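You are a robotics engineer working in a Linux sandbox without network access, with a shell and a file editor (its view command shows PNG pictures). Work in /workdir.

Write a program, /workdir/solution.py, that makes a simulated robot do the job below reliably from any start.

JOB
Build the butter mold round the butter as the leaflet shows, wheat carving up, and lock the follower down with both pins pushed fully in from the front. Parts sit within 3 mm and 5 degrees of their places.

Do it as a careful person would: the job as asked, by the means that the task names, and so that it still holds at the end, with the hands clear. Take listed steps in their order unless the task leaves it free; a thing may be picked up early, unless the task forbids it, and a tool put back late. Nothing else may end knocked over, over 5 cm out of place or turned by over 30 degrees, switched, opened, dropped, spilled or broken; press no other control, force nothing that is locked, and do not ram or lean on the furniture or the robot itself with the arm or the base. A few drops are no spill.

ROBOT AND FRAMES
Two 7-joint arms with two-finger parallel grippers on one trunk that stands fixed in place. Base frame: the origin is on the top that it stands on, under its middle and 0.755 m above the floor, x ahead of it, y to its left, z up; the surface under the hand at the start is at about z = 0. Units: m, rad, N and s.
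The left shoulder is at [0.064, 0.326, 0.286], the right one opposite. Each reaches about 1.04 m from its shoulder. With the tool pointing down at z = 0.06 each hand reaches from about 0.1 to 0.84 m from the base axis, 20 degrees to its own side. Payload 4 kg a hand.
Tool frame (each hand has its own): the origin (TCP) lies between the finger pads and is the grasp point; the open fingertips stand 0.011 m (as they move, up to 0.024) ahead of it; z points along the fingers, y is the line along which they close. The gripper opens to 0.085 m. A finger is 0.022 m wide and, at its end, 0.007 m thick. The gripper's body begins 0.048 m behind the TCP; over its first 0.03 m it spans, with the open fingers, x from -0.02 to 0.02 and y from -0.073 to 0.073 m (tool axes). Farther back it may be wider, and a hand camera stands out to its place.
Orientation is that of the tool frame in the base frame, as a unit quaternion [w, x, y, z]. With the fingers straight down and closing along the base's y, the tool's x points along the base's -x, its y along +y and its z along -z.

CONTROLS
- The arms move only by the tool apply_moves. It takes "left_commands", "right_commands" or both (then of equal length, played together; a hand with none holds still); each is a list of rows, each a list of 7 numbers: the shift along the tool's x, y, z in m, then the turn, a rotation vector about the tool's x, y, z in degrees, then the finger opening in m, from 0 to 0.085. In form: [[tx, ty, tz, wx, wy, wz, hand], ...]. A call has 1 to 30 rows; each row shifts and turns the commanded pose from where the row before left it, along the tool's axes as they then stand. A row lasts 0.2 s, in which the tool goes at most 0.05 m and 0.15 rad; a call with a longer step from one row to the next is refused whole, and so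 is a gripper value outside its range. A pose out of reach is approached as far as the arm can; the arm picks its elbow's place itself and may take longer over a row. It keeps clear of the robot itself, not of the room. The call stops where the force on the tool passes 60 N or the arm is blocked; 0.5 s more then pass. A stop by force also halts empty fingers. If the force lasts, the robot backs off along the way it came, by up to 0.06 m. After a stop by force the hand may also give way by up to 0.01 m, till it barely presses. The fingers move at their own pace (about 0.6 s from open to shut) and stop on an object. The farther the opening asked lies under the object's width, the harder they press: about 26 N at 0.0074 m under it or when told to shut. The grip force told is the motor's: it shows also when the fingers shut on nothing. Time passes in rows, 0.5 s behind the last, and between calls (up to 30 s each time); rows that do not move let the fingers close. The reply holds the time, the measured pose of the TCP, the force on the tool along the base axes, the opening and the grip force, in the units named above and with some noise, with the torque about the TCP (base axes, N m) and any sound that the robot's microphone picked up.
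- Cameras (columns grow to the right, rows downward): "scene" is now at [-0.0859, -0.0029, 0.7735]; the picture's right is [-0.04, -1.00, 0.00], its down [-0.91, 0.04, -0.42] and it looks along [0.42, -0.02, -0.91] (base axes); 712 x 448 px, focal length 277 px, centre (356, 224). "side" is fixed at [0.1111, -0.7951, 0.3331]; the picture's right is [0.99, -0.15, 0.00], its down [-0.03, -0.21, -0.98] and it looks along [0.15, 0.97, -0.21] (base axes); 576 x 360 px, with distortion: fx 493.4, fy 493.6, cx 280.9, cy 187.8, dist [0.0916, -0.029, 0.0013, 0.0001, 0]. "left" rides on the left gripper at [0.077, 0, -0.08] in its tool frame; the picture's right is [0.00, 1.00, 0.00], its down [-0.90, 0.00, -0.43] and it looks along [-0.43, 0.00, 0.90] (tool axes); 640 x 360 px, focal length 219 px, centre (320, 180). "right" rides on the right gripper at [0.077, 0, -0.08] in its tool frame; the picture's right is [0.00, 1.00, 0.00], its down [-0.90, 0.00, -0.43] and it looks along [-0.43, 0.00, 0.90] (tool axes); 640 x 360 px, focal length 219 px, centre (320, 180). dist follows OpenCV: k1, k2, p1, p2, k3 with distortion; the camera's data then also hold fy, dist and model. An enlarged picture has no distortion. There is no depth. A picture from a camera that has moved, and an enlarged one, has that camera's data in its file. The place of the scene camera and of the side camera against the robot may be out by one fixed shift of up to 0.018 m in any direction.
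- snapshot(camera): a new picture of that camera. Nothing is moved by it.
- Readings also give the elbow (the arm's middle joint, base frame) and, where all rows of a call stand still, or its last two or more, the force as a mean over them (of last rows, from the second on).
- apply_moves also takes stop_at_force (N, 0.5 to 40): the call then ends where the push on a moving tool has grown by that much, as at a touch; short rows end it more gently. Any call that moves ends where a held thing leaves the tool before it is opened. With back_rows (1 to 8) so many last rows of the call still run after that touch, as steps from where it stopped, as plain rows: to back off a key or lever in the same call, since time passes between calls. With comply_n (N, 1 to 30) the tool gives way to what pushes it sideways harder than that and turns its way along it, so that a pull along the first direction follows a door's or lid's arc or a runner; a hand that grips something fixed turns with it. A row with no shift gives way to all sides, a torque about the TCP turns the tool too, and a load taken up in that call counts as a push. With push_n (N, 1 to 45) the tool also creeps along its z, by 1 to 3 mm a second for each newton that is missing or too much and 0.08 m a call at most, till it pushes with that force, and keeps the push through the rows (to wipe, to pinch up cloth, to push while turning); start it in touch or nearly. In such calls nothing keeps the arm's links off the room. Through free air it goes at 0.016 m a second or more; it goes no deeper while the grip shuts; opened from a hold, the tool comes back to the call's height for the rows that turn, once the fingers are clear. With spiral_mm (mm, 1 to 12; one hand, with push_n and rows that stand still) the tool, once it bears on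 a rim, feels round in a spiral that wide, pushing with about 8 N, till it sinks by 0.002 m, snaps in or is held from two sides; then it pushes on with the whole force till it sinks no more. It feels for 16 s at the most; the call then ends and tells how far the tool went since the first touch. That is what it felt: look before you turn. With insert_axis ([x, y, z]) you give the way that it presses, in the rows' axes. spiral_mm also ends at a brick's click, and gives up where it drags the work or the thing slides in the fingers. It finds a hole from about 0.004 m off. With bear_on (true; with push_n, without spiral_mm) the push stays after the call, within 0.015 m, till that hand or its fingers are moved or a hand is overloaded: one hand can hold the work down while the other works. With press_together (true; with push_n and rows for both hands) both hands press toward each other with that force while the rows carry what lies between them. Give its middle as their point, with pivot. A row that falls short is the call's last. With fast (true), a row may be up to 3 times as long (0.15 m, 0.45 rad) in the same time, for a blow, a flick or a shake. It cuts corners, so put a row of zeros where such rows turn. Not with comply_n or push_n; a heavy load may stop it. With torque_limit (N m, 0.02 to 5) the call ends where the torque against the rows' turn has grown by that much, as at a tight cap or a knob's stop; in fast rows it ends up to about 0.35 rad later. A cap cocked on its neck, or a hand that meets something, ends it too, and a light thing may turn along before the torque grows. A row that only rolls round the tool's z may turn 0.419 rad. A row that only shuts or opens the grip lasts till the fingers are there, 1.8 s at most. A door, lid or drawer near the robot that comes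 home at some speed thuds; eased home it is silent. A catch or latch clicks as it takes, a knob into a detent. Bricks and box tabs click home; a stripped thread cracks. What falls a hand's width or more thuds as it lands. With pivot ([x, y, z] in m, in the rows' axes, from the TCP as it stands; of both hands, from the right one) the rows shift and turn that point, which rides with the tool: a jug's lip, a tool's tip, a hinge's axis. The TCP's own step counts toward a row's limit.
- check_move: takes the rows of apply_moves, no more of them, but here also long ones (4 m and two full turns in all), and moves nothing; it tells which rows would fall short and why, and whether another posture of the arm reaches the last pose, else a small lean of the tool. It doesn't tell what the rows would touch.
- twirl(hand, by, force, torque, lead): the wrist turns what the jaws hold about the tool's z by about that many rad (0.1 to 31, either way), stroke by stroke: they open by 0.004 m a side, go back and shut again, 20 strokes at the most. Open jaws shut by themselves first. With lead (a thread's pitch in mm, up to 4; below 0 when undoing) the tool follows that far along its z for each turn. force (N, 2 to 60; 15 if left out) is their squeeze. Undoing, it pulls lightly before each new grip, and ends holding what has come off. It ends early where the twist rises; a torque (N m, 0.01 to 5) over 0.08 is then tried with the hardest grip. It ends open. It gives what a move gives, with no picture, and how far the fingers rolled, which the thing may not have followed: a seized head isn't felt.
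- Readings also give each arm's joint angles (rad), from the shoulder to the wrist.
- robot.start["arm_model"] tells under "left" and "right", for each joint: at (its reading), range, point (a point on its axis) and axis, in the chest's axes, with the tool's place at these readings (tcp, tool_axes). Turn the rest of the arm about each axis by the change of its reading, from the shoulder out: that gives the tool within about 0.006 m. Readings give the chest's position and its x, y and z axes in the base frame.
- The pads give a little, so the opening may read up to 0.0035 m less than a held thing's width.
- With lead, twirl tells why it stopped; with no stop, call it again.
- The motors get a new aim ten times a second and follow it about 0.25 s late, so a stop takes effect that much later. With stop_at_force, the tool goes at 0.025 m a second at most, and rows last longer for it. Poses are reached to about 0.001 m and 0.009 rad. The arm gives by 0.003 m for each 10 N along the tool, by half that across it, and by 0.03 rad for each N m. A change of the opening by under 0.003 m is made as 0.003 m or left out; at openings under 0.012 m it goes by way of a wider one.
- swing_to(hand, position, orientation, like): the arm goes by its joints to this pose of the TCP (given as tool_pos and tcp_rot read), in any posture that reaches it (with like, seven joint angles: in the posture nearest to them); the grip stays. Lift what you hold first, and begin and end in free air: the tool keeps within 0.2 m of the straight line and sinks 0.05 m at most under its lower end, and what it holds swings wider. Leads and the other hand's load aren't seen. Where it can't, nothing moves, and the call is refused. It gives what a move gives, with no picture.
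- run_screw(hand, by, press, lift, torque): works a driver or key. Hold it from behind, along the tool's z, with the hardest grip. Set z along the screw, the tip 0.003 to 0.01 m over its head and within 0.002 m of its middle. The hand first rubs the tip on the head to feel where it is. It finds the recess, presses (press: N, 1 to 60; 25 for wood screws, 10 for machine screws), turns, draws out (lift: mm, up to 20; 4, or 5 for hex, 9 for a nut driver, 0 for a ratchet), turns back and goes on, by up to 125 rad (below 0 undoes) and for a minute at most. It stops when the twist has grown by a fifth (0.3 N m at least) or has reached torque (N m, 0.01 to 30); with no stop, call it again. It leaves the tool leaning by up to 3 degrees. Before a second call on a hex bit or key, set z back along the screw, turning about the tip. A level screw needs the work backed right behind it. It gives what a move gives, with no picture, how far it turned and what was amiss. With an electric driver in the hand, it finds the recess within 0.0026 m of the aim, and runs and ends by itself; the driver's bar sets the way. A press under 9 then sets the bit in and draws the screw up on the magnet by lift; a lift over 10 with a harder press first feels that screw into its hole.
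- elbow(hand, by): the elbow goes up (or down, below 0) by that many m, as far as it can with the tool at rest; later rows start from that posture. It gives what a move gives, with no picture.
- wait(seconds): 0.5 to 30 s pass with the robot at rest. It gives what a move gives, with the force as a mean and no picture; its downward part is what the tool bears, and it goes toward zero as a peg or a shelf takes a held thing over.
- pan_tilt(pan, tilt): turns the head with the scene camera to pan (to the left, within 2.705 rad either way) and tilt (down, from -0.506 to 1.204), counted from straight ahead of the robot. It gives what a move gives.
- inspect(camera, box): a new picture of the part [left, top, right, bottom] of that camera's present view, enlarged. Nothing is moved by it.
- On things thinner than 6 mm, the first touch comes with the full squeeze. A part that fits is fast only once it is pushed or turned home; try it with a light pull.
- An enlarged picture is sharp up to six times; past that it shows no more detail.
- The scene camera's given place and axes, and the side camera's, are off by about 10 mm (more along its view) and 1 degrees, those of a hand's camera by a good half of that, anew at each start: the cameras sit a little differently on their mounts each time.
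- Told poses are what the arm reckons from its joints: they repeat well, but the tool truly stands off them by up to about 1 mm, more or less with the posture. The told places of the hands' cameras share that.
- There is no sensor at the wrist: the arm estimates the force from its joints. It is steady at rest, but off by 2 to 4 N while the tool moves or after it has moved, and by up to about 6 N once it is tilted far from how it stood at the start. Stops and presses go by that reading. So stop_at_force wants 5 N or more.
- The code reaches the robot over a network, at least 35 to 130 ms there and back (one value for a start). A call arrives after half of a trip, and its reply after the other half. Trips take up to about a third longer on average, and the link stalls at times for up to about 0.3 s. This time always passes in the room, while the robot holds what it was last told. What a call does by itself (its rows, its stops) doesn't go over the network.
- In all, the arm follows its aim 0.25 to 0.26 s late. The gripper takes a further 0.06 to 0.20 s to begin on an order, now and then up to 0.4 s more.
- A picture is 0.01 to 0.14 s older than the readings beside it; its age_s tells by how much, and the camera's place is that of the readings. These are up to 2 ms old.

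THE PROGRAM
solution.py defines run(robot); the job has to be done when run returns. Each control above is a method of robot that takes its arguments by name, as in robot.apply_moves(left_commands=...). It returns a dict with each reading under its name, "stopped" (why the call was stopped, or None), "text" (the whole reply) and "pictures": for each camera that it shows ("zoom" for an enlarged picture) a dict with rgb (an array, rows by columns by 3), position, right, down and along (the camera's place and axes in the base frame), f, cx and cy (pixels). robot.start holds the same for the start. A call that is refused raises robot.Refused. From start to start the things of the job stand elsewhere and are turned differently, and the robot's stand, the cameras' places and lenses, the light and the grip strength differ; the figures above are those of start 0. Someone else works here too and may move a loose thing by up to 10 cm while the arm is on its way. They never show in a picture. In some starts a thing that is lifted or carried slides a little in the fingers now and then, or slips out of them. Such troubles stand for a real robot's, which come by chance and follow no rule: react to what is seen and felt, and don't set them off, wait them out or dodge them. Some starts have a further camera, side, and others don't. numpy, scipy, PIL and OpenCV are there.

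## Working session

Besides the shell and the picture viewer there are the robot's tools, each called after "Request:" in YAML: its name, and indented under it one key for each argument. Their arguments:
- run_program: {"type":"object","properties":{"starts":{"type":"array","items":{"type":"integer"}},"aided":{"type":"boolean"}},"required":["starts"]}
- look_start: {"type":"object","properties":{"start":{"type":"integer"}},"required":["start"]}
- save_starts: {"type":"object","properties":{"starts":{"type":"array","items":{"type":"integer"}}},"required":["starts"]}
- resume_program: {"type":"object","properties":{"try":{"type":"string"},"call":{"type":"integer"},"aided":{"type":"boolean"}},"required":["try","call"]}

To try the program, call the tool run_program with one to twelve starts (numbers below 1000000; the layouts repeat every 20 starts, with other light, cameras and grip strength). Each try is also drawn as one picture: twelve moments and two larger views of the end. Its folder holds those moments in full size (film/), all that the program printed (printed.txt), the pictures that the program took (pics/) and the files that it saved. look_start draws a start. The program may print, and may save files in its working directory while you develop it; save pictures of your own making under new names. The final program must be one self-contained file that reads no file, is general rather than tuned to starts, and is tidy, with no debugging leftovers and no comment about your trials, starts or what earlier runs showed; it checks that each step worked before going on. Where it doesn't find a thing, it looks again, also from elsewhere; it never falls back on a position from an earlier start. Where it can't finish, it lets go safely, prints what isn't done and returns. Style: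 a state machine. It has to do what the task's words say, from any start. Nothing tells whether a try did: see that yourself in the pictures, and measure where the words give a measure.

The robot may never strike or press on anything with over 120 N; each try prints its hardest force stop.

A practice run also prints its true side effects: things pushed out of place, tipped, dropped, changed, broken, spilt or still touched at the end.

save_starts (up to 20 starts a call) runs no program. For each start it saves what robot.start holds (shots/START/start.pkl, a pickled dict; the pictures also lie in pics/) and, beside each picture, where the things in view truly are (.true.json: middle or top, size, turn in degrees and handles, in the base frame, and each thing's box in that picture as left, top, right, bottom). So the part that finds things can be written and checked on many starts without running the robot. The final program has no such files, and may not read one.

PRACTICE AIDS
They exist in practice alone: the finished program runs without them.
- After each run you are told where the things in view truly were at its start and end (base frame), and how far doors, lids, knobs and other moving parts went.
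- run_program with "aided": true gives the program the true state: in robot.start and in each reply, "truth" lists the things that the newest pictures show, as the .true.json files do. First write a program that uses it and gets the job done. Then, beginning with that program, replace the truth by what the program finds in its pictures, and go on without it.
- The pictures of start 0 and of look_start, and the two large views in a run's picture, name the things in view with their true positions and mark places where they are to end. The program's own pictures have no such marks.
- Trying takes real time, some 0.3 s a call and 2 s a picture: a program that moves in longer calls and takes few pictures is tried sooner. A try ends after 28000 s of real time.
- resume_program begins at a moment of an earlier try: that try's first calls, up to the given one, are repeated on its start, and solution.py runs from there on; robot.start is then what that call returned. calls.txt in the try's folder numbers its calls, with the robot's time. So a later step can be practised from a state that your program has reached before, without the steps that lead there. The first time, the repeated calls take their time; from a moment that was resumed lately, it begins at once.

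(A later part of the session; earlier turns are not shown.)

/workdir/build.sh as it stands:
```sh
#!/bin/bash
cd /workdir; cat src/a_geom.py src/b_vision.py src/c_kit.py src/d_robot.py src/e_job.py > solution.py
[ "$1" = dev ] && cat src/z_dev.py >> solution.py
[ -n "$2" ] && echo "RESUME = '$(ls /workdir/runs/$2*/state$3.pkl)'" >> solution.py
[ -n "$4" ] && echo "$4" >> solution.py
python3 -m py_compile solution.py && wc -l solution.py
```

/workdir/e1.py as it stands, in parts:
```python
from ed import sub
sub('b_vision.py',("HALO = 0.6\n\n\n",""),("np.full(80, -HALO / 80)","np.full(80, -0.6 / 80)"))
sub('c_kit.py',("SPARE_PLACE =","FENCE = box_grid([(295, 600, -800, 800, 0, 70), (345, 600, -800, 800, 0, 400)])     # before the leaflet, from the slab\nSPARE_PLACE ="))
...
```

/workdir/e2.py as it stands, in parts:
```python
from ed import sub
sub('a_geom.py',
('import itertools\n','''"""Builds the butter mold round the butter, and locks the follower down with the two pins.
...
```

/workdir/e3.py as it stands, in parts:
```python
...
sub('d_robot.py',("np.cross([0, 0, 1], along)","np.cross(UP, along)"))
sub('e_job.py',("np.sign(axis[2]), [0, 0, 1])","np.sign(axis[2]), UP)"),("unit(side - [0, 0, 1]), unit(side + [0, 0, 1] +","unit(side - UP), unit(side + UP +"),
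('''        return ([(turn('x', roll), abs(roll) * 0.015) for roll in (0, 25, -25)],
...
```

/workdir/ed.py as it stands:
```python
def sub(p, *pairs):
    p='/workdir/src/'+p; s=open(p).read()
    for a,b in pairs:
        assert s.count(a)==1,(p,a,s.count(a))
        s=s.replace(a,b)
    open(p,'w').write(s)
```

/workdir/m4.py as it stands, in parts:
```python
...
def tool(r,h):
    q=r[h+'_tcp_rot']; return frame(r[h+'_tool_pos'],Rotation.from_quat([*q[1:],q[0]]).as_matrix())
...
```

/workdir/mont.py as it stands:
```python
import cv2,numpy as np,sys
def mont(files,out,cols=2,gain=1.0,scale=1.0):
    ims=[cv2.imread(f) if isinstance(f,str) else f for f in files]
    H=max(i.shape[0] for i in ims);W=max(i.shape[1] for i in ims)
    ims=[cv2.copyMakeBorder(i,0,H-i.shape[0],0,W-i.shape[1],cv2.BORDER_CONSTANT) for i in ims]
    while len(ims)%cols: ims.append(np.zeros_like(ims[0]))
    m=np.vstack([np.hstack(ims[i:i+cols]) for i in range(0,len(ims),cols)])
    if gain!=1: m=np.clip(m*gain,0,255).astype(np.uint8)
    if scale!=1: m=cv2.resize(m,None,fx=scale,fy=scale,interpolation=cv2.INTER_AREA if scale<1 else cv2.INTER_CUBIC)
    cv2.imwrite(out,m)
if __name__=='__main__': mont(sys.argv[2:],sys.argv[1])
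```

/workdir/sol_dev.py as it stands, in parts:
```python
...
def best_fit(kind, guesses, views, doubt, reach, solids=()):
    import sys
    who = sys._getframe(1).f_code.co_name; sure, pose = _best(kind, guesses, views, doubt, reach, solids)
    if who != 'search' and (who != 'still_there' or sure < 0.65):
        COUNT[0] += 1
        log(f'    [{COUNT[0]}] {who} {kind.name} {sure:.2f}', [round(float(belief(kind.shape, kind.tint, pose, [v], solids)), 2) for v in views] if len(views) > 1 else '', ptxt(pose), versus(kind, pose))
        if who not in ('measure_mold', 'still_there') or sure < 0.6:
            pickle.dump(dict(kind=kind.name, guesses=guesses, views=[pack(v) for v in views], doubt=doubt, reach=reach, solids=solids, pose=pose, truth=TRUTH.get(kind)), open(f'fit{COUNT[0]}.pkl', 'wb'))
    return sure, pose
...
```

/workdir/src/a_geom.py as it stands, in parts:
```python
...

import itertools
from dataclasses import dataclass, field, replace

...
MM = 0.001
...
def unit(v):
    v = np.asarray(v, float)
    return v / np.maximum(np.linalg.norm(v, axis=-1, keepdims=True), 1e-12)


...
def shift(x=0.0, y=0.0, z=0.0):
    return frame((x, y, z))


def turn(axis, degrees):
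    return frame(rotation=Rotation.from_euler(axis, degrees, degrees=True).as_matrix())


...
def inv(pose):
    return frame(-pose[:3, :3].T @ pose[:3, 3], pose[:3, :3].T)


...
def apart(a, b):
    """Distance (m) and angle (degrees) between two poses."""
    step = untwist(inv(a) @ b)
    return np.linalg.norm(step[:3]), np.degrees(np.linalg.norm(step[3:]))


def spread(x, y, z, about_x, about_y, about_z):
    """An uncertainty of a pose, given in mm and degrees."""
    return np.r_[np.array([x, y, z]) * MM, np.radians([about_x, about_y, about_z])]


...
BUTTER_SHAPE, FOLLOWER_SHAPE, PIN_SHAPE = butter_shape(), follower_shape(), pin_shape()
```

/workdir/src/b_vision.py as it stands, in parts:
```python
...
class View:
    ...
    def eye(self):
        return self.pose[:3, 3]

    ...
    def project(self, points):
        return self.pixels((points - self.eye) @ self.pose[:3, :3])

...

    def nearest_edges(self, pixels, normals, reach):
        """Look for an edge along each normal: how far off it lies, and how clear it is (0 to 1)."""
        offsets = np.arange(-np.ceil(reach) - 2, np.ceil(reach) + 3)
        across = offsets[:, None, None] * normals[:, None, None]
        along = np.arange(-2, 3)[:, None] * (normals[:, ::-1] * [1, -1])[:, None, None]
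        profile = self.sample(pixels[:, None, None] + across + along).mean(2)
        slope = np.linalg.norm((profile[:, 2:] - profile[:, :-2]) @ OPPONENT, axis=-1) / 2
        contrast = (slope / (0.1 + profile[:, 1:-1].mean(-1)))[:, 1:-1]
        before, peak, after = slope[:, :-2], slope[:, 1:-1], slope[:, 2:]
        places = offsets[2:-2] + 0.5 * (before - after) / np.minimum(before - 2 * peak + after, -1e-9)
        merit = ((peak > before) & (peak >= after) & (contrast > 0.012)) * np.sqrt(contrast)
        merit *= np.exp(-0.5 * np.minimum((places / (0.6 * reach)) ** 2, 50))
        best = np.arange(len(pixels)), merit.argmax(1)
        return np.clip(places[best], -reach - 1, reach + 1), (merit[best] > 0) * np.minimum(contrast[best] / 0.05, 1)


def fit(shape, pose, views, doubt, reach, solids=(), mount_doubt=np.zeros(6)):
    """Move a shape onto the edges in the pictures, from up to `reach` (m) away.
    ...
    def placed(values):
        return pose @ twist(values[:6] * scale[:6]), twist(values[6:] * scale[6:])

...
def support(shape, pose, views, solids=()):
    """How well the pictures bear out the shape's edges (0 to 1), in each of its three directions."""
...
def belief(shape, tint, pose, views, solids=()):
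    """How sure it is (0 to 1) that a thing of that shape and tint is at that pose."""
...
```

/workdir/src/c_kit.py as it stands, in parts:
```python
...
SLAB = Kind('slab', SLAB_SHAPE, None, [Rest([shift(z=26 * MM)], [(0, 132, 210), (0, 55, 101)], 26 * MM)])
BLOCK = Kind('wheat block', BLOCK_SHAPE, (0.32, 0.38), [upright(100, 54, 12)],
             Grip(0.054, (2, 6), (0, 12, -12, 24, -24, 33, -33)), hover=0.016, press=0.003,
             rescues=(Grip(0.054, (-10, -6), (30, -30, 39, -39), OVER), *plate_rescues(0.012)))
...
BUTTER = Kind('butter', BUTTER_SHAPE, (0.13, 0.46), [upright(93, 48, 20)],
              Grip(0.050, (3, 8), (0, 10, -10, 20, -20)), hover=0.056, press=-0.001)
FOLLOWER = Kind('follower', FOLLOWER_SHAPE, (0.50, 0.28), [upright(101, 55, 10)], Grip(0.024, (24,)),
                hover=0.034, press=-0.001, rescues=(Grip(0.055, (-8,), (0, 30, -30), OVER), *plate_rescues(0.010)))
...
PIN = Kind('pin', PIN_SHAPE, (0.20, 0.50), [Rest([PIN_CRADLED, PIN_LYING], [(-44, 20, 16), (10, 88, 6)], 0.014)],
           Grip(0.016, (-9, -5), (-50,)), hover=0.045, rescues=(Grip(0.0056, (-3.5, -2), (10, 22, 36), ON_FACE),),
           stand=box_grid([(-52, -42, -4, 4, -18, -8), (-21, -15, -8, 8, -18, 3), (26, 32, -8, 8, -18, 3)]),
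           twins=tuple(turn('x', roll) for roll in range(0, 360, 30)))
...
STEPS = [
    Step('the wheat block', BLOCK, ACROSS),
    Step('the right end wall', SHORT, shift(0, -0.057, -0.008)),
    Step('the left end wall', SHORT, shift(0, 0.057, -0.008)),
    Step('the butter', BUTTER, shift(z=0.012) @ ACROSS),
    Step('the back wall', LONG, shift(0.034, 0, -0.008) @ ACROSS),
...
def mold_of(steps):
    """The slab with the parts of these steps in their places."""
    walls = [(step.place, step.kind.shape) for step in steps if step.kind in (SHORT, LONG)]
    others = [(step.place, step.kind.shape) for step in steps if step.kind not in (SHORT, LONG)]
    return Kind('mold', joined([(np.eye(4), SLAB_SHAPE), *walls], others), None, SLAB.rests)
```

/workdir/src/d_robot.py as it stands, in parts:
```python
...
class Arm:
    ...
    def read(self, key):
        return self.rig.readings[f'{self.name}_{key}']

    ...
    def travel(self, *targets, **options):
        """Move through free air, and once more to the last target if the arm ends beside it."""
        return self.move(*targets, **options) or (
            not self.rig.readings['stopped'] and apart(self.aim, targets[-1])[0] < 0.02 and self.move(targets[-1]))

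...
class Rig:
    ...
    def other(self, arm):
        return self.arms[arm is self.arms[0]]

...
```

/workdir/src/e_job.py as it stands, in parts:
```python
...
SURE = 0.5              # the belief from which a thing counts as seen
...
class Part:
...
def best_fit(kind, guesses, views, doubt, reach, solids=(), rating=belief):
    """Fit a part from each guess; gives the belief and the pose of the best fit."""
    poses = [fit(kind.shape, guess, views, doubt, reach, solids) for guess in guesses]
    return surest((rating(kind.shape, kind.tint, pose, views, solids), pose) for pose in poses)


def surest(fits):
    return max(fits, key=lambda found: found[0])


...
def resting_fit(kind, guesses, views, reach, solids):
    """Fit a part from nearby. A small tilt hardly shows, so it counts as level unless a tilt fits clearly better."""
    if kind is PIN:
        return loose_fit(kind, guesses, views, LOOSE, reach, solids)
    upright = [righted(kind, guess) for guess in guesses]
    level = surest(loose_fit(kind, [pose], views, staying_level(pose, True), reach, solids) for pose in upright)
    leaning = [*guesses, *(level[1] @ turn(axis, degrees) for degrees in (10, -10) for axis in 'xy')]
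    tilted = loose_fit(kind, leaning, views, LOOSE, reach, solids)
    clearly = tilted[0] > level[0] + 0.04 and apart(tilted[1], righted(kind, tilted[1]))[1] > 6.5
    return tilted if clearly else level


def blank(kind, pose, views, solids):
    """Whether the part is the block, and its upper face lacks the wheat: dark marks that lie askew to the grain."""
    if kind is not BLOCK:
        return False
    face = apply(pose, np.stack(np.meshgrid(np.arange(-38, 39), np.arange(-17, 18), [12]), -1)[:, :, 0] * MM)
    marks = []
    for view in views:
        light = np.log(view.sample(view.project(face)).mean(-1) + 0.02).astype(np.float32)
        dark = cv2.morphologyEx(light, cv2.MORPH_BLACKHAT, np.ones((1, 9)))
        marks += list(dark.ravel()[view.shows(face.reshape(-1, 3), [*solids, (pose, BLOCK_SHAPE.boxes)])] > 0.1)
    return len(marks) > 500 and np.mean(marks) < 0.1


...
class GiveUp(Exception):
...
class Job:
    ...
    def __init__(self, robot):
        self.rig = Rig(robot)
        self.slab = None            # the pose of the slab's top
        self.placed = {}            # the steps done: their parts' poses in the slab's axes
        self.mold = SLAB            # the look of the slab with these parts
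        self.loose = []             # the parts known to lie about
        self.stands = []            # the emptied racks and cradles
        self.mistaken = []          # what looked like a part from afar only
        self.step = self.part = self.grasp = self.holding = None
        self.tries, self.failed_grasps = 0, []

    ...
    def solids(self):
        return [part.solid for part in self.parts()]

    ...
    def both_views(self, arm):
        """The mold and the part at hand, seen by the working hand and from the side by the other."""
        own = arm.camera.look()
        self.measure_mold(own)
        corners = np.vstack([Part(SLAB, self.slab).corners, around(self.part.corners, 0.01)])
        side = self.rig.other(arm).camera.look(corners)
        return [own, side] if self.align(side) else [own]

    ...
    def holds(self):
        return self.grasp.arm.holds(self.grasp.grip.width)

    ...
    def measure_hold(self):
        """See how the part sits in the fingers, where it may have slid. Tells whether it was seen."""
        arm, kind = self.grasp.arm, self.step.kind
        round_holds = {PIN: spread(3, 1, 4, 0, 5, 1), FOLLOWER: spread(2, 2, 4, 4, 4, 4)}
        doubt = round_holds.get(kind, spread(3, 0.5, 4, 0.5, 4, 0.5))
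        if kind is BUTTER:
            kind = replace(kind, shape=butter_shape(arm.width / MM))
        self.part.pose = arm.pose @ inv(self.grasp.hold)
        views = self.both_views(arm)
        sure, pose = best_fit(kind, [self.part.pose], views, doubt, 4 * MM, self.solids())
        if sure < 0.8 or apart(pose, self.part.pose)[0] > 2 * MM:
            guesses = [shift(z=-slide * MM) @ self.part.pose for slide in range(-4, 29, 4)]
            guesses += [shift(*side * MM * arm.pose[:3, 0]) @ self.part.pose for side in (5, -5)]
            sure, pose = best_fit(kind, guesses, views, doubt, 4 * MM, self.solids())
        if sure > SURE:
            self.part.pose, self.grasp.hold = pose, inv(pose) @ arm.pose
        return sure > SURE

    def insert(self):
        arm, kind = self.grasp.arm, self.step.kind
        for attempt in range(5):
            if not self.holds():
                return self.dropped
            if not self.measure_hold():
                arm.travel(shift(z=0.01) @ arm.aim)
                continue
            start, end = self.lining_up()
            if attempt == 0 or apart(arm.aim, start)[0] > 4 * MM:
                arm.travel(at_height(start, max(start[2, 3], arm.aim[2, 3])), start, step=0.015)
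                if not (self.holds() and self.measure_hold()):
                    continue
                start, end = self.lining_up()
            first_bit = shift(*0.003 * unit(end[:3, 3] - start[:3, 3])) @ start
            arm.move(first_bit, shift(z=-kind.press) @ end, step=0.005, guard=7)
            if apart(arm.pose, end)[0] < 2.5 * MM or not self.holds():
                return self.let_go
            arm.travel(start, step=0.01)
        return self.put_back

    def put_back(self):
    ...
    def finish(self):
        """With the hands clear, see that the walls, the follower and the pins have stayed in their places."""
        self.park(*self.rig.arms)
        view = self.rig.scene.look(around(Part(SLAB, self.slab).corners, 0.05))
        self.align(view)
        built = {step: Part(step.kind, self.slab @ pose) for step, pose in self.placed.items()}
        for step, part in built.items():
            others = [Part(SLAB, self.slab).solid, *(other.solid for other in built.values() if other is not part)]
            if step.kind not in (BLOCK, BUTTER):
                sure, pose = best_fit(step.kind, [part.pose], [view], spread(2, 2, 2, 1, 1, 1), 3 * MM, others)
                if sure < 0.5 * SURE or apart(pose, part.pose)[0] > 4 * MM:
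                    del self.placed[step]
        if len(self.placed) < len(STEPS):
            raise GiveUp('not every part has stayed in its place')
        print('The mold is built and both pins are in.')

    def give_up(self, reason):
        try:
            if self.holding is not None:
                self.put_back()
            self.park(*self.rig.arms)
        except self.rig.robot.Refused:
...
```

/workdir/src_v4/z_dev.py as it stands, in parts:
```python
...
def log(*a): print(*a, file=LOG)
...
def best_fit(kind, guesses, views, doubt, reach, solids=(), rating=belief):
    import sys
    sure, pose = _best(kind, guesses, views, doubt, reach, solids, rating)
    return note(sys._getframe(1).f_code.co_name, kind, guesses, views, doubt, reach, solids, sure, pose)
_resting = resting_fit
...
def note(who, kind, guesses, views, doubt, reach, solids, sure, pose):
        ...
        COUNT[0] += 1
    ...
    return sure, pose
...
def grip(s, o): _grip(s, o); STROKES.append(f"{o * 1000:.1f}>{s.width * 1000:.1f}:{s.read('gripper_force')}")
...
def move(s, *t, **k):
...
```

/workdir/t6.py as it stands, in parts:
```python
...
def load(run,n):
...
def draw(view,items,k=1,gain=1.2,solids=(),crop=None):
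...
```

View /workdir/v/a.png

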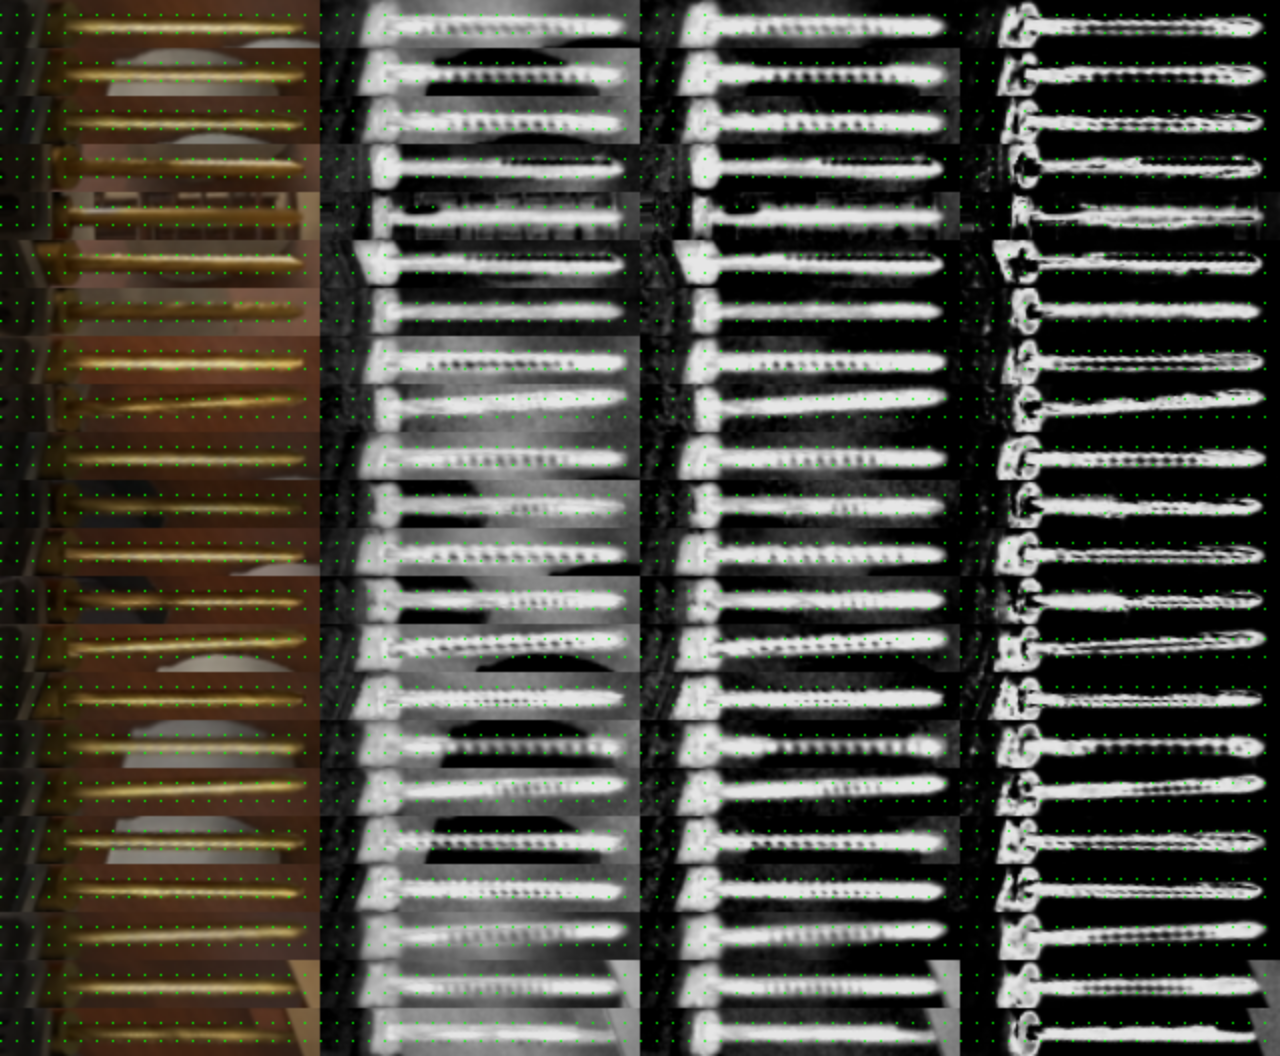

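```bash
cd /workdir && cat > t34.py <<'E'
from t6 import *
import re,copy
from multiprocessing import Pool
cv2.setNumThreads(1)
cases=[]
for run in sorted(glob.glob('runs/0[234][0-9]_*')):
    try: L=open(run+'/log.txt').readlines()
    except: continue
    for l in L:
        m=re.match(r'\s+\[(\d+)\] (measure_hold|approach|take|check) pin',l)
        if m and 'err' in l and int(run[5:8])>=25: cases.append((run[5:],int(m[1]),m[2]))
def brass(v,close=3,w=0.45,top=0.3):
    R,G,B=np.moveaxis(v.image*np.exp([-v.grey[0],0,v.grey[1]]),-1,0)
    y=np.clip((G-B-w*np.maximum(R-G,0))/(0.05+np.minimum(G,0.25))/top,0,1).astype(np.float32)
    if close: y=cv2.morphologyEx(y,cv2.MORPH_CLOSE,np.ones((close,close)))
    u=copy.copy(v); u.image=np.dstack([0.3+0.3*y]*3); return u
def err(d,p):
    t=min(d['truth'],key=lambda t:np.linalg.norm(t['centre']-p[:3,3]))
    e=Rotation.from_matrix(p[:3,:3]).as_euler('ZYX',degrees=True)
    return np.r_[(p[:3,3]-t['centre'])*1000,(e[0]-t['yaw']-90+90)%180-90,e[1]-(t['tilt']-90)]
def one(c):
    d=load(*c[:2]); out=[np.r_[err(d,d['pose']),belief(PIN_SHAPE,PIN.tint,d['pose'],d['views'],d['solids'])]]
    for kw in VAR:
        B=[brass(v,**kw) for v in d['views']]
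        ps=[fit(PIN_SHAPE,g,B,d['doubt'],d['reach'],d['solids']) for g in d['guesses']]
        s,p=surest((support(PIN_SHAPE,p,B,d['solids']),p) for p in ps)
        out.append(np.r_[err(d,p),s])
    return out
VAR=[dict(),dict(close=0),dict(top=0.45),dict(top=0.45,close=5)]
if __name__=='__main__':
    with Pool(2) as p: R=np.array(p.map(one,cases,4))
    pickle.dump((cases,R),open('v/t34.pkl','wb'))
    for who in ('approach','take','measure_hold','check'):
        m=np.array([c[2]==who for c in cases])&(R[:,0,5]>0.45)&(np.abs(R[:,0,:3]).max(1)<8); print(who,m.sum())
        for k in range(R.shape[1]): print('  mean',R[m,k].mean(0),'sd',R[m,k].std(0),'max',np.abs(R[m,k]).max(0)[:5],'min',R[m,k,5].min().round(2))
E
time python3 t34.py
```

```text
approach 98
  mean [ 0.42 -0.75 -0.57 -1.24 -0.97  0.78] sd [1.41 1.26 2.   7.12 1.41 0.07] max [ 5.69  6.28  7.99 28.89  5.62] min 0.63
  mean [ 0.44 -0.72 -0.11 -1.13 -1.88  0.68] sd [1.23 1.36 2.05 7.17 2.17 0.05] max [ 3.28  5.16  9.6  29.01  6.3 ] min 0.52
  mean [ 0.48 -0.74 -0.21 -1.14 -1.87  0.69] sd [1.2  1.4  2.15 7.19 2.04 0.05] max [ 3.1   6.05  9.71 29.2   6.56] min 0.55
  mean [ 0.27 -0.86 -1.39 -1.15 -1.75  0.73] sd [1.41 1.38 2.1  7.1  1.58 0.05] max [ 4.55  5.91  8.58 28.89  6.18] min 0.57
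  mean [ 0.25 -0.86 -1.43 -1.15 -1.81  0.72] sd [1.46 1.35 2.13 7.11 1.68 0.05] max [ 5.21  5.9   8.93 28.89  6.05] min 0.57
take 43
  mean [ 0.2  -0.53  0.69  0.12 -1.1   0.83] sd [1.6  1.16 0.95 0.94 0.8  0.05] max [7.39 2.53 2.71 5.11 3.63] min 0.73
  mean [ 0.66 -0.62  0.44  0.08 -1.35  0.71] sd [1.39 1.16 0.86 0.82 0.8  0.03] max [5.28 2.67 2.64 3.77 3.65] min 0.63
  mean [ 0.72 -0.62  0.43  0.09 -1.35  0.73] sd [1.38 1.17 0.86 0.82 0.79 0.04] max [5.06 2.72 2.63 3.77 3.67] min 0.65
  mean [ 0.32 -0.6   0.15  0.09 -1.33  0.78] sd [1.47 1.15 0.84 0.84 0.84 0.03] max [5.65 2.55 2.57 3.84 3.77] min 0.7
  mean [ 0.26 -0.6   0.15  0.09 -1.33  0.77] sd [1.54 1.14 0.84 0.83 0.82 0.04] max [6.32 2.56 2.52 3.78 3.77] min 0.67
measure_hold 142
  mean [ 0.01 -0.4   0.01  0.2  -0.6   0.69] sd [1.1  1.28 1.2  1.38 1.68 0.08] max [3.42 2.62 3.54 7.2  6.23] min 0.5
  mean [ 0.3  -0.5   0.61  0.35 -0.39  0.72] sd [1.05 1.27 0.64 1.37 1.14 0.04] max [2.82 2.65 3.34 7.27 6.82] min 0.55
  mean [ 0.32 -0.5   0.59  0.35 -0.39  0.73] sd [1.06 1.27 0.63 1.37 1.18 0.04] max [2.84 2.64 3.41 7.24 6.95] min 0.57
  mean [ 0.11 -0.47  0.35  0.31 -0.24  0.75] sd [1.05 1.29 0.64 1.37 0.97 0.04] max [2.6  2.66 2.43 7.22 5.71] min 0.63
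  mean [ 0.07 -0.47  0.33  0.3  -0.2   0.73] sd [1.06 1.29 0.61 1.38 0.89 0.04] max [2.53 2.65 1.75 7.24 6.72] min 0.57
check 60
  mean [ 0.72 -0.77  0.81 -0.13  0.26  0.66] sd [1.19 1.26 0.73 1.42 0.58 0.06] max [ 2.87  2.64  2.38 10.18  2.  ] min 0.51
  mean [ 1.58 -0.8   1.44  0.01  0.24  0.67] sd [2.99 1.18 0.67 1.47 0.39 0.06] max [11.64  2.61  2.86 10.3   1.58] min 0.51
  mean [ 1.17 -0.81  1.44 -0.    0.24  0.68] sd [2.26 1.19 0.64 1.46 0.39 0.06] max [ 9.98  2.7   2.9  10.23  1.59] min 0.51
  mean [ 1.19 -0.81  1.41 -0.07  0.34  0.64] sd [1.93 1.19 0.67 1.4  0.48 0.05] max [8.94 2.68 2.95 9.7  1.75] min 0.53
  mean [ 1.5  -0.81  1.41 -0.09  0.34  0.63] sd [2.36 1.19 0.65 1.41 0.47 0.05] max [10.08  2.73  2.85  9.72  1.59] min 0.55
real	2m9.895s
user	4m13.207s
sys	0m1.734s
```

```bash
cd /workdir && python3 -c "
import pickle,numpy as np
np.set_printoptions(precision=1,suppress=True,linewidth=200)
cases,R=pickle.load(open('v/t34.pkl','rb'))
m=[i for i,c in enumerate(cases) if c[2]=='measure_hold']
for i in m:
    if abs(R[i,4,4])>1.5 or abs(R[i,4,3])>2.5 or R[i,0,5]<0.5 or abs(R[i,3,4])>1.5: print(cases[i][:2],R[i,0],R[i,3],R[i,4])
print(np.percentile(abs(R[m][:,:,4]),[50,90,95],axis=0))
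"
```

```text
('025_start33', 74) [-1.1 -1.5 -0.3  0.2 -2.6  0.5] [-1.1 -1.3  0.7  0.2 -4.5  0.7] [-1.8 -1.4 -1.7 -0.  -0.7  0.7]
('025_start40', 104) [-0.2  2.  -0.8 -0.4  3.2  0.7] [ 0.3  1.8 -2.4  0.   5.7  0.6] [-0.1  1.8 -1.3  0.   6.7  0.6]
('038_start9', 9) [ 0.1 -0.7  2.4 -0.1 -5.8  0.8] [ 0.6 -0.6  1.2 -0.  -4.1  0.8] [ 0.7 -0.6  0.9 -0.1 -3.8  0.7]
('038_start9', 10) [ 0.1 -0.7  2.4 -0.1 -5.8  0.8] [ 0.5 -0.6  1.8 -0.1 -5.   0.8] [ 0.7 -0.6  0.9 -0.1 -3.8  0.7]
('038_start9', 23) [ 1.4 -0.1  1.8 -0.3 -5.   0.8] [ 2.2 -0.2 -0.7 -0.3 -2.1  0.8] [ 2.3 -0.2  0.7 -0.4  0.4  0.7]
('038_start9', 25) [ 0.2 -0.4  2.7 -2.3 -6.2  0.7] [ 0.9 -0.3  1.2 -2.3 -2.   0.7] [ 0.8 -0.3  1.2 -2.3 -2.1  0.7]
('038_start9', 26) [ 0.2 -0.4  2.7 -2.3 -6.2  0.7] [ 0.7 -0.3  1.9 -2.3 -2.8  0.7] [ 0.7 -0.3  1.7 -2.3 -2.8  0.7]
('038_start9', 42) [ 2.9 -1.   2.3 -0.3 -2.3  0.8] [ 2.6 -1.   0.4 -0.1 -1.8  0.8] [ 2.5 -1.   0.5 -0.1 -2.   0.8]
('038_start9', 43) [ 3.4 -1.1  3.5 -0.3 -3.7  0.8] [ 2.6 -1.   0.4 -0.1 -1.8  0.8] [ 2.5 -1.   0.5 -0.1 -2.   0.8]
('042_start33', 11) [-0.7 -1.7  0.5  7.   0.1  0.7] [-1.2 -1.8  0.4  7.2  1.3  0.7] [-1.3 -1.8  0.5  7.2  1.2  0.7]
('042_start33', 12) [-0.7 -1.7  0.5  7.   0.1  0.7] [-0.5 -1.9  1.4  7.1 -1.2  0.7] [-0.5 -1.9  1.3  7.1 -1.1  0.7]
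('042_start33', 14) [-1.4 -2.2 -0.3  7.2  0.2  0.7] [-1.6 -2.2  0.1  7.2  0.2  0.7] [-1.6 -2.2  0.1  7.2  0.2  0.7]
('042_start33', 15) [-1.4 -2.2 -0.3  7.2  0.2  0.7] [-1.6 -2.2  0.1  7.2  0.2  0.7] [-1.6 -2.2  0.1  7.2  0.2  0.7]
('044_start213', 93) [ 1.2  0.7  2.9  2.3 -3.5  0.6] [0.9 0.8 1.3 2.6 0.3 0.7] [0.9 0.9 1.4 2.6 0.3 0.7]
('044_start213', 94) [ 1.2  0.7  2.9  2.3 -3.5  0.6] [0.9 0.8 1.3 2.6 0.3 0.7] [0.9 0.9 1.4 2.6 0.3 0.7]
[[0.5 0.4 0.3 0.3 0.3]
 [3.2 1.3 1.3 0.9 0.9]
 [3.7 2.3 2.9 1.8 1.2]]
```

```bash
cd /workdir && cat > t35.py <<'E'
from t34 import *
ims=[]
for c in (('025_start40',104),('025_start33',74),('038_start9',9),('042_start33',14)):
    d=load(*c); B=[brass(v,top=0.45,close=5) for v in d['views']]
    s,p=surest((support(PIN_SHAPE,p,B,d['solids']),p) for p in [fit(PIN_SHAPE,g,B,d['doubt'],d['reach'],d['solids']) for g in d['guesses']])
    row=[]
    for v in d['views']:
        k=2; c_=v.project(p[:3,3]); im=draw(v,[(PIN_SHAPE,p)],k,solids=d['solids'])
        x,y=(c_*k).astype(int); im=np.pad(im,((400,400),(400,400),(0,0))); row.append(im[y+400-130:y+400+130,x+400-160:x+400+160])
    while len(row)<2: row.append(row[0]*0)
    ims.append(np.hstack(row))
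cv2.imwrite('v/a.png',np.vstack([np.hstack(ims[:2]),np.hstack(ims[2:])]))
E
python3 t35.py
```

```text
(no output)
```

View /workdir/v/a.png

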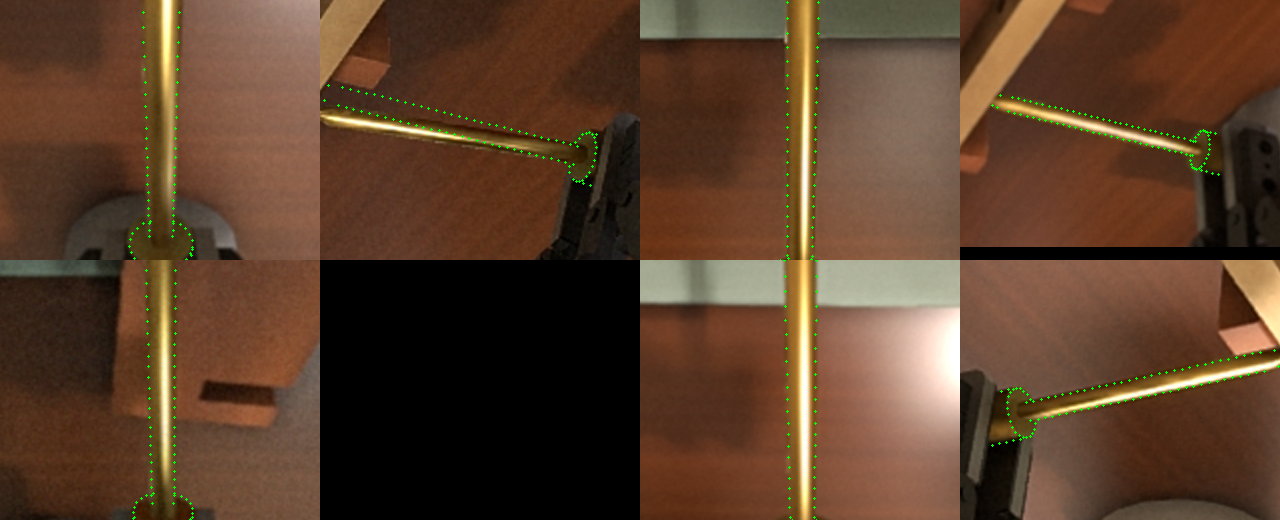

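```bash
cd /workdir && cat > e4.py <<'E'
from ed import sub
sub('a_geom.py',("import itertools\n","import copy\nimport itertools\n"))
sub('b_vision.py',('''    def nearest_edges(self''','''    def yellows(self, tint):
        """A copy that only shows, in that tint, where the picture is yellow: brass without its gloss."""
        red, green, blue = np.moveaxis(self.image * np.exp([-self.grey[0], 0, self.grey[1]]), -1, 0)
        yellow = (green - blue - 0.45 * np.maximum(red - green, 0)) / (0.05 + np.minimum(green, 0.25)) / 0.45
        yellow = cv2.morphologyEx(np.clip(yellow, 0, 1), cv2.MORPH_CLOSE, np.ones((5, 5)))
        view = copy.copy(self)
        view.image = (0.3 + yellow[..., None] * (0.6 * np.exp([tint[0], 0, -tint[1]]) - 0.3)).astype(np.float32)
        view.grey = (0.0, 0.0)
        return view

    def nearest_edges(self'''))
sub('e_job.py',
('''def blank(kind''','''def held_fit(kind, pose, tool, views, solids):
    """Fit a part that may have slid in the fingers, or a pin that may have tipped between them."""
    slid = [shift(z=-slide * MM) @ pose for slide in range(-4, 29, 4)]
    slid += [shift(*side * MM * tool[:3, 0]) @ pose for side in (5, -5)]
    if kind is PIN:
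        head = shift(kind.grip.offsets[0] * MM)
        tipped = [pose @ head @ turn('y', degrees) @ inv(head) for degrees in range(-32, 33, 4)]
        views = [view.yellows(kind.tint) for view in views]
        return best_fit(kind, tipped + slid, views, spread(3, 1, 4, 0, 5, 1), 4 * MM, solids)
    doubt = spread(2, 2, 4, 4, 4, 4) if kind is FOLLOWER else spread(3, 0.5, 4, 0.5, 4, 0.5)
    sure, found = best_fit(kind, [pose], views, doubt, 4 * MM, solids)
    if sure < 0.8 or apart(found, pose)[0] > 2 * MM:
        sure, found = best_fit(kind, slid, views, doubt, 4 * MM, solids)
    return sure, found


def seated_fit(kind, goal, last, views, solids):
    """Fit a part at its goal or short of it, or where it was last."""
    if kind is PIN:
        guesses, doubt = [goal @ shift(-out * MM) for out in range(0, 45, 4)], spread(4, 1, 1, 0, 1, 1)
    else:
        guesses, doubt = [last, *(shift(z=high * MM) @ goal for high in (0, 4, 8))], spread(3, 3, 3, 3, 3, 3)
    return best_fit(kind, guesses, views, doubt, 3.5 * MM, solids)


def blank(kind'''),
('''        round_holds = {PIN: spread(3, 1, 4, 0, 5, 1), FOLLOWER: spread(2, 2, 4, 4, 4, 4)}
        doubt = round_holds.get(kind, spread(3, 0.5, 4, 0.5, 4, 0.5))
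''',''),
('''        views = self.both_views(arm)
        sure, pose = best_fit(kind, [self.part.pose], views, doubt, 4 * MM, self.solids())
        if sure < 0.8 or apart(pose, self.part.pose)[0] > 2 * MM:
            guesses = [shift(z=-slide * MM) @ self.part.pose for slide in range(-4, 29, 4)]
            guesses += [shift(*side * MM * arm.pose[:3, 0]) @ self.part.pose for side in (5, -5)]
            sure, pose = best_fit(kind, guesses, views, doubt, 4 * MM, self.solids())
''','''        sure, pose = held_fit(kind, self.part.pose, arm.pose, self.both_views(arm), self.solids())
'''),
('''            first_bit = shift(*0.003 * unit(end[:3, 3] - start[:3, 3])) @ start
            arm.move(first_bit, shift(z=-kind.press) @ end, step=0.005, guard=7)
            if apart(arm.pose, end)[0] < 2.5 * MM or not self.holds():
                return self.let_go
            arm.travel(start, step=0.01)
        return self.put_back
''','''            if self.slide_in(start, end) or not self.holds():
                return self.let_go
            arm.travel(start, step=0.01)
        return self.put_back

    def slide_in(self, start, end):
        """Move the part gently into its place. Tells whether it got there."""
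        arm, hold, way = self.grasp.arm, self.grasp.hold, unit(end[:3, 3] - start[:3, 3])
        onward = [shift(*0.003 * way) @ start, shift(z=-self.step.kind.press) @ end]
        if self.step.kind is PIN:       # one that misses the hole tips in the fingers, with hardly any force
            arm.move(onward.pop(0), shift(*0.018 * way) @ start, step=0.005, guard=7)
            if self.rig.readings['stopped'] or not self.measure_hold() or apart(hold, self.grasp.hold)[1] > 4:
                return False
        arm.move(*onward, step=0.005, guard=7)
        return apart(arm.pose, end)[0] < 2.5 * MM
'''),
('''            if kind is PIN:
                guesses, doubt = [goal @ shift(-out * MM) for out in range(0, 45, 4)], spread(4, 1, 1, 0, 1, 1)
            else:
                guesses = [self.part.pose, *(shift(z=high * MM) @ goal for high in (0, 4, 8))]
                doubt = spread(3, 3, 3, 3, 3, 3)
            sure, pose = best_fit(kind, guesses, views, doubt, 3.5 * MM, self.solids())
''','''            sure, pose = seated_fit(kind, goal, self.part.pose, views, self.solids())
'''),
('''        for step, part in built.items():
            others = [Part(SLAB, self.slab).solid, *(other.solid for other in built.values() if other is not part)]
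            if step.kind not in (BLOCK, BUTTER):
                sure, pose = best_fit(step.kind, [part.pose], [view], spread(2, 2, 2, 1, 1, 1), 3 * MM, others)
                if sure < 0.5 * SURE or apart(pose, part.pose)[0] > 4 * MM:
                    del self.placed[step]
        if len(self.placed) < len(STEPS):
            raise GiveUp('not every part has stayed in its place')
        print('The mold is built and both pins are in.')
''','''        for step, part in built.items():
            if step.kind in (BLOCK, BUTTER) or step in self.rechecked:
                continue
            others = [Part(SLAB, self.slab).solid, *(other.solid for other in built.values() if other is not part)]
            sure, pose = seated_fit(step.kind, part.pose, part.pose, [view], others)
            if sure < 0.5 * SURE or apart(pose, part.pose)[0] > (2 if step.kind is PIN else 4) * MM:
                del self.placed[step]
                if step.kind is not PIN:
                    raise GiveUp(f'{step.name} has not stayed in its place')
                self.step, self.part, self.mold = step, part, mold_of(self.placed)
                self.rechecked.append(step)
                return self.check
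        print('The mold is built and both pins are in.')
        return None
'''),
('''        self.step = self.part = self.grasp''','''        self.rechecked = []         # the steps that were gone back to at the end
        self.step = self.part = self.grasp'''),
)
E
python3 e4.py && python3 - <<'E'
s=open('/workdir/src/z_dev.py').read()
s=s.replace("    return note(sys._getframe(1).f_code.co_name, kind, guesses, views, doubt, reach, solids, sure, pose)","    who = sys._getframe(1).f_code.co_name\n    if who in ('held_fit', 'seated_fit'): who = sys._getframe(2).f_code.co_name\n    return note(who, kind, guesses, views, doubt, reach, solids, sure, pose)")
open('/workdir/src/z_dev.py','w').write(s)
E
cat > t36.py <<'E'
from t34 import *
def one(c):
    d=load(*c[:2]); t=time.time()
    s,p=held_fit(PIN,d['guesses'][1 if len(d['guesses'])>1 else 0],d['guesses'][0]@PIN.grip.hold(-50,-9),d['views'],d['solids'])
    return np.r_[err(d,p),s,len(d['views']),time.time()-t]
if __name__=='__main__':
    C=[c for c in cases if c[2]=='measure_hold']; keep=[];last=None
    for c in C:
        k=load(*c[:2])['views'][0].raw.sum()
        if k!=last: keep.append(c)
        last=k
    with Pool(2) as p: R=np.array(p.map(one,keep,4))
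    m=R[:,6]==2
    print(len(R),m.sum(),'mean',R[m].mean(0),'sd',R[m].std(0),'min',R[:,5].min())
    for c,r in zip(keep,R):
        if abs(r[4])>1.3 or r[5]<0.6: print(c[:2],r)
E
python3 t36.py
```

```text
73 67 mean [-0.08 -0.47  0.34  0.36 -0.15  0.77  2.    0.86] sd [0.95 1.34 0.57 1.37 0.39 0.04 0.   0.03] min 0.6859524134836126
('038_start9', 6) [ 0.76 -0.99  1.99 -0.06 -5.82  0.8   1.    0.45]
('038_start9', 9) [ -0.6   -0.62   8.09  -0.12 -13.07   0.83   1.     0.46]
('038_start9', 23) [ 0.63 -0.1   4.46 -0.14 -8.49  0.81  1.    0.45]
('038_start9', 25) [ 0.34 -0.3   2.53 -2.29 -5.02  0.81  1.    0.44]
('038_start9', 40) [ 1.89 -0.85 -0.5  -0.02 -1.62  0.75  1.    0.44]
('038_start9', 42) [ 2.02 -1.01  2.25  0.   -4.22  0.79  1.    0.45]
```

```bash
cd /workdir && cat > e5.py <<'E'
from ed import sub
sub('e_job.py',('''        head = shift(kind.grip.offsets[0] * MM)
        tipped = [pose @ head @ turn('y', degrees) @ inv(head) for degrees in range(-32, 33, 4)]
        views = [view.yellows(kind.tint) for view in views]
        return best_fit(kind, tipped + slid, views, spread(3, 1, 4, 0, 5, 1), 4 * MM, solids)
''','''        head, from_side = shift(kind.grip.offsets[0] * MM), len(views) > 1
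        tipped = [pose @ head @ turn('y', degrees) @ inv(head) for degrees in range(-32, 33, 4) if from_side]
        views = [view.yellows(kind.tint) for view in views]
        return best_fit(kind, tipped + slid, views, spread(3, 1, 4, 0, 5 * from_side, 1), 4 * MM, solids)
'''))
E
python3 e5.py; ls runs/044_start125 | grep state; ./build.sh dev 044_start125 389
```

```text
state139.pkl
state210.pkl
state242.pkl
state323.pkl
state34.pkl
state352.pkl
state392.pkl
state59.pkl
state88.pkl
1880 solution.pyls: cannot access '/workdir/runs/044_start125*/state389.pkl': No such file or directory
```

```bash
cd /workdir && cat > h6.py <<'E'
def HOOK(job, spy):
    slide, push = job.slide_in, job.push_pin
    skip = [1]
    def slide_in(start, end):
        d = MISS.pop(0) if MISS else 0
        log('SABOTAGE miss', d); off = shift(*np.array(d) * MM) if d else np.eye(4)
        if d: job.grasp.arm.travel(off @ start)
        ok = slide(off @ start, off @ end); log('slide_in', ok); return ok
    def push_pin():
        if skip and skip.pop():
            log('SABOTAGE no push'); job.placed[job.step] = job.step.place; job.mold = mold_of(job.placed); return job.next_step
        return push()
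    job.slide_in, job.push_pin = slide_in, push_pin
E
./build.sh dev 044_start125 352 "MISS=[(0,0,-5),0,(0,0,5),(0,5,0),0]
$(cat h6.py)"
```

```text
1894 solution.py
```

Request:
resume_program:
  try: "044_start125"
  call: 352
  aided: true

```text
start 125: the program ran to its end; ended at 873 s after 139 calls; force stops 0; side effects: none; picture: runs/045_start125/film.png
truly, at the start (base frame, m): carved wheat block middle [0.181, 0.259, 0.018], turned 55.0 degrees; short end wall middle [0.305, 0.265, 0.046], turned 0.0 degrees; long side wall middle [0.28, -0.235, 0.046], turned -90.0 degrees; locking pin middle [0.186, -0.19, 0.03], turned -90.0 degrees; short end wall middle [0.305, 0.2, 0.046], turned 0.0 degrees; long side wall middle [0.345, -0.235, 0.046], turned -90.0 degrees; locking pin middle [0.186, -0.265, 0.03], turned -90.0 degrees; worked butter middle [0.338, 0.045, 0.023], turned -90.0 degrees; follower middle [0.25, 0.135, 0.039], turned 0.0 degrees; dinner candle middle [0.6, 0.354, 0.238], turned 88.0 degrees; dinner candle middle [0.617, 0.529, 0.238], turned 122.0 degrees; candlestick middle [0.6, 0.353, 0.07], turned -96.0 degrees; leaflet middle [0.615, 0.05, 0.133], turned -90.0 degrees; butter making board middle [0.25, -0.02, 0.017], turned -90.0 degrees; soapstone slab middle [0.215, -0.02, 0.028], turned -90.0 degrees; candlestick middle [0.618, 0.528, 0.07], turned -62.0 degrees
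truly, at the end (base frame, m): carved wheat block middle [0.216, -0.02, 0.044], turned 90.0 degrees; short end wall middle [0.216, 0.037, 0.064], turned 0.0 degrees; long side wall middle [0.249, -0.02, 0.064], turned -90.0 degrees; locking pin middle [0.209, 0.01, 0.086], turned -90.0 degrees; short end wall middle [0.216, -0.077, 0.064], turned 0.0 degrees; long side wall middle [0.181, -0.02, 0.064], turned 90.0 degrees; locking pin middle [0.209, -0.051, 0.086], turned -90.0 degrees; worked butter middle [0.216, -0.02, 0.061], turned -90.0 degrees; follower middle [0.216, -0.02, 0.099], turned 90.0 degrees; dinner candle middle [0.6, 0.354, 0.238], turned 88.0 degrees; dinner candle middle [0.617, 0.529, 0.238], turned 122.0 degrees; candlestick middle [0.6, 0.353, 0.07], turned -96.0 degrees; salt shaker middle [0.55, -0.702, 0.06], turned -100.0 degrees; candlestick middle [0.618, 0.528, 0.07], turned -62.0 degrees; serving turntable middle [0.593, -0.601, 0.022], turned to -0.0 degrees (shut 0.0, open 360.0)
truly, parts that move: serving turntable turns from 0 (shut) to 360 (open) degrees: -0 at the start, -0 to -0 on the way, -0 at the end
The mold is built and both pins are in.
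{'find_part': 3, 'approach': 3, 'carry': 2, 'dropped': 0, 'put_back': 0, 'push_pin': 2, 'hand_over': 0, 'survey': 1} 427
```

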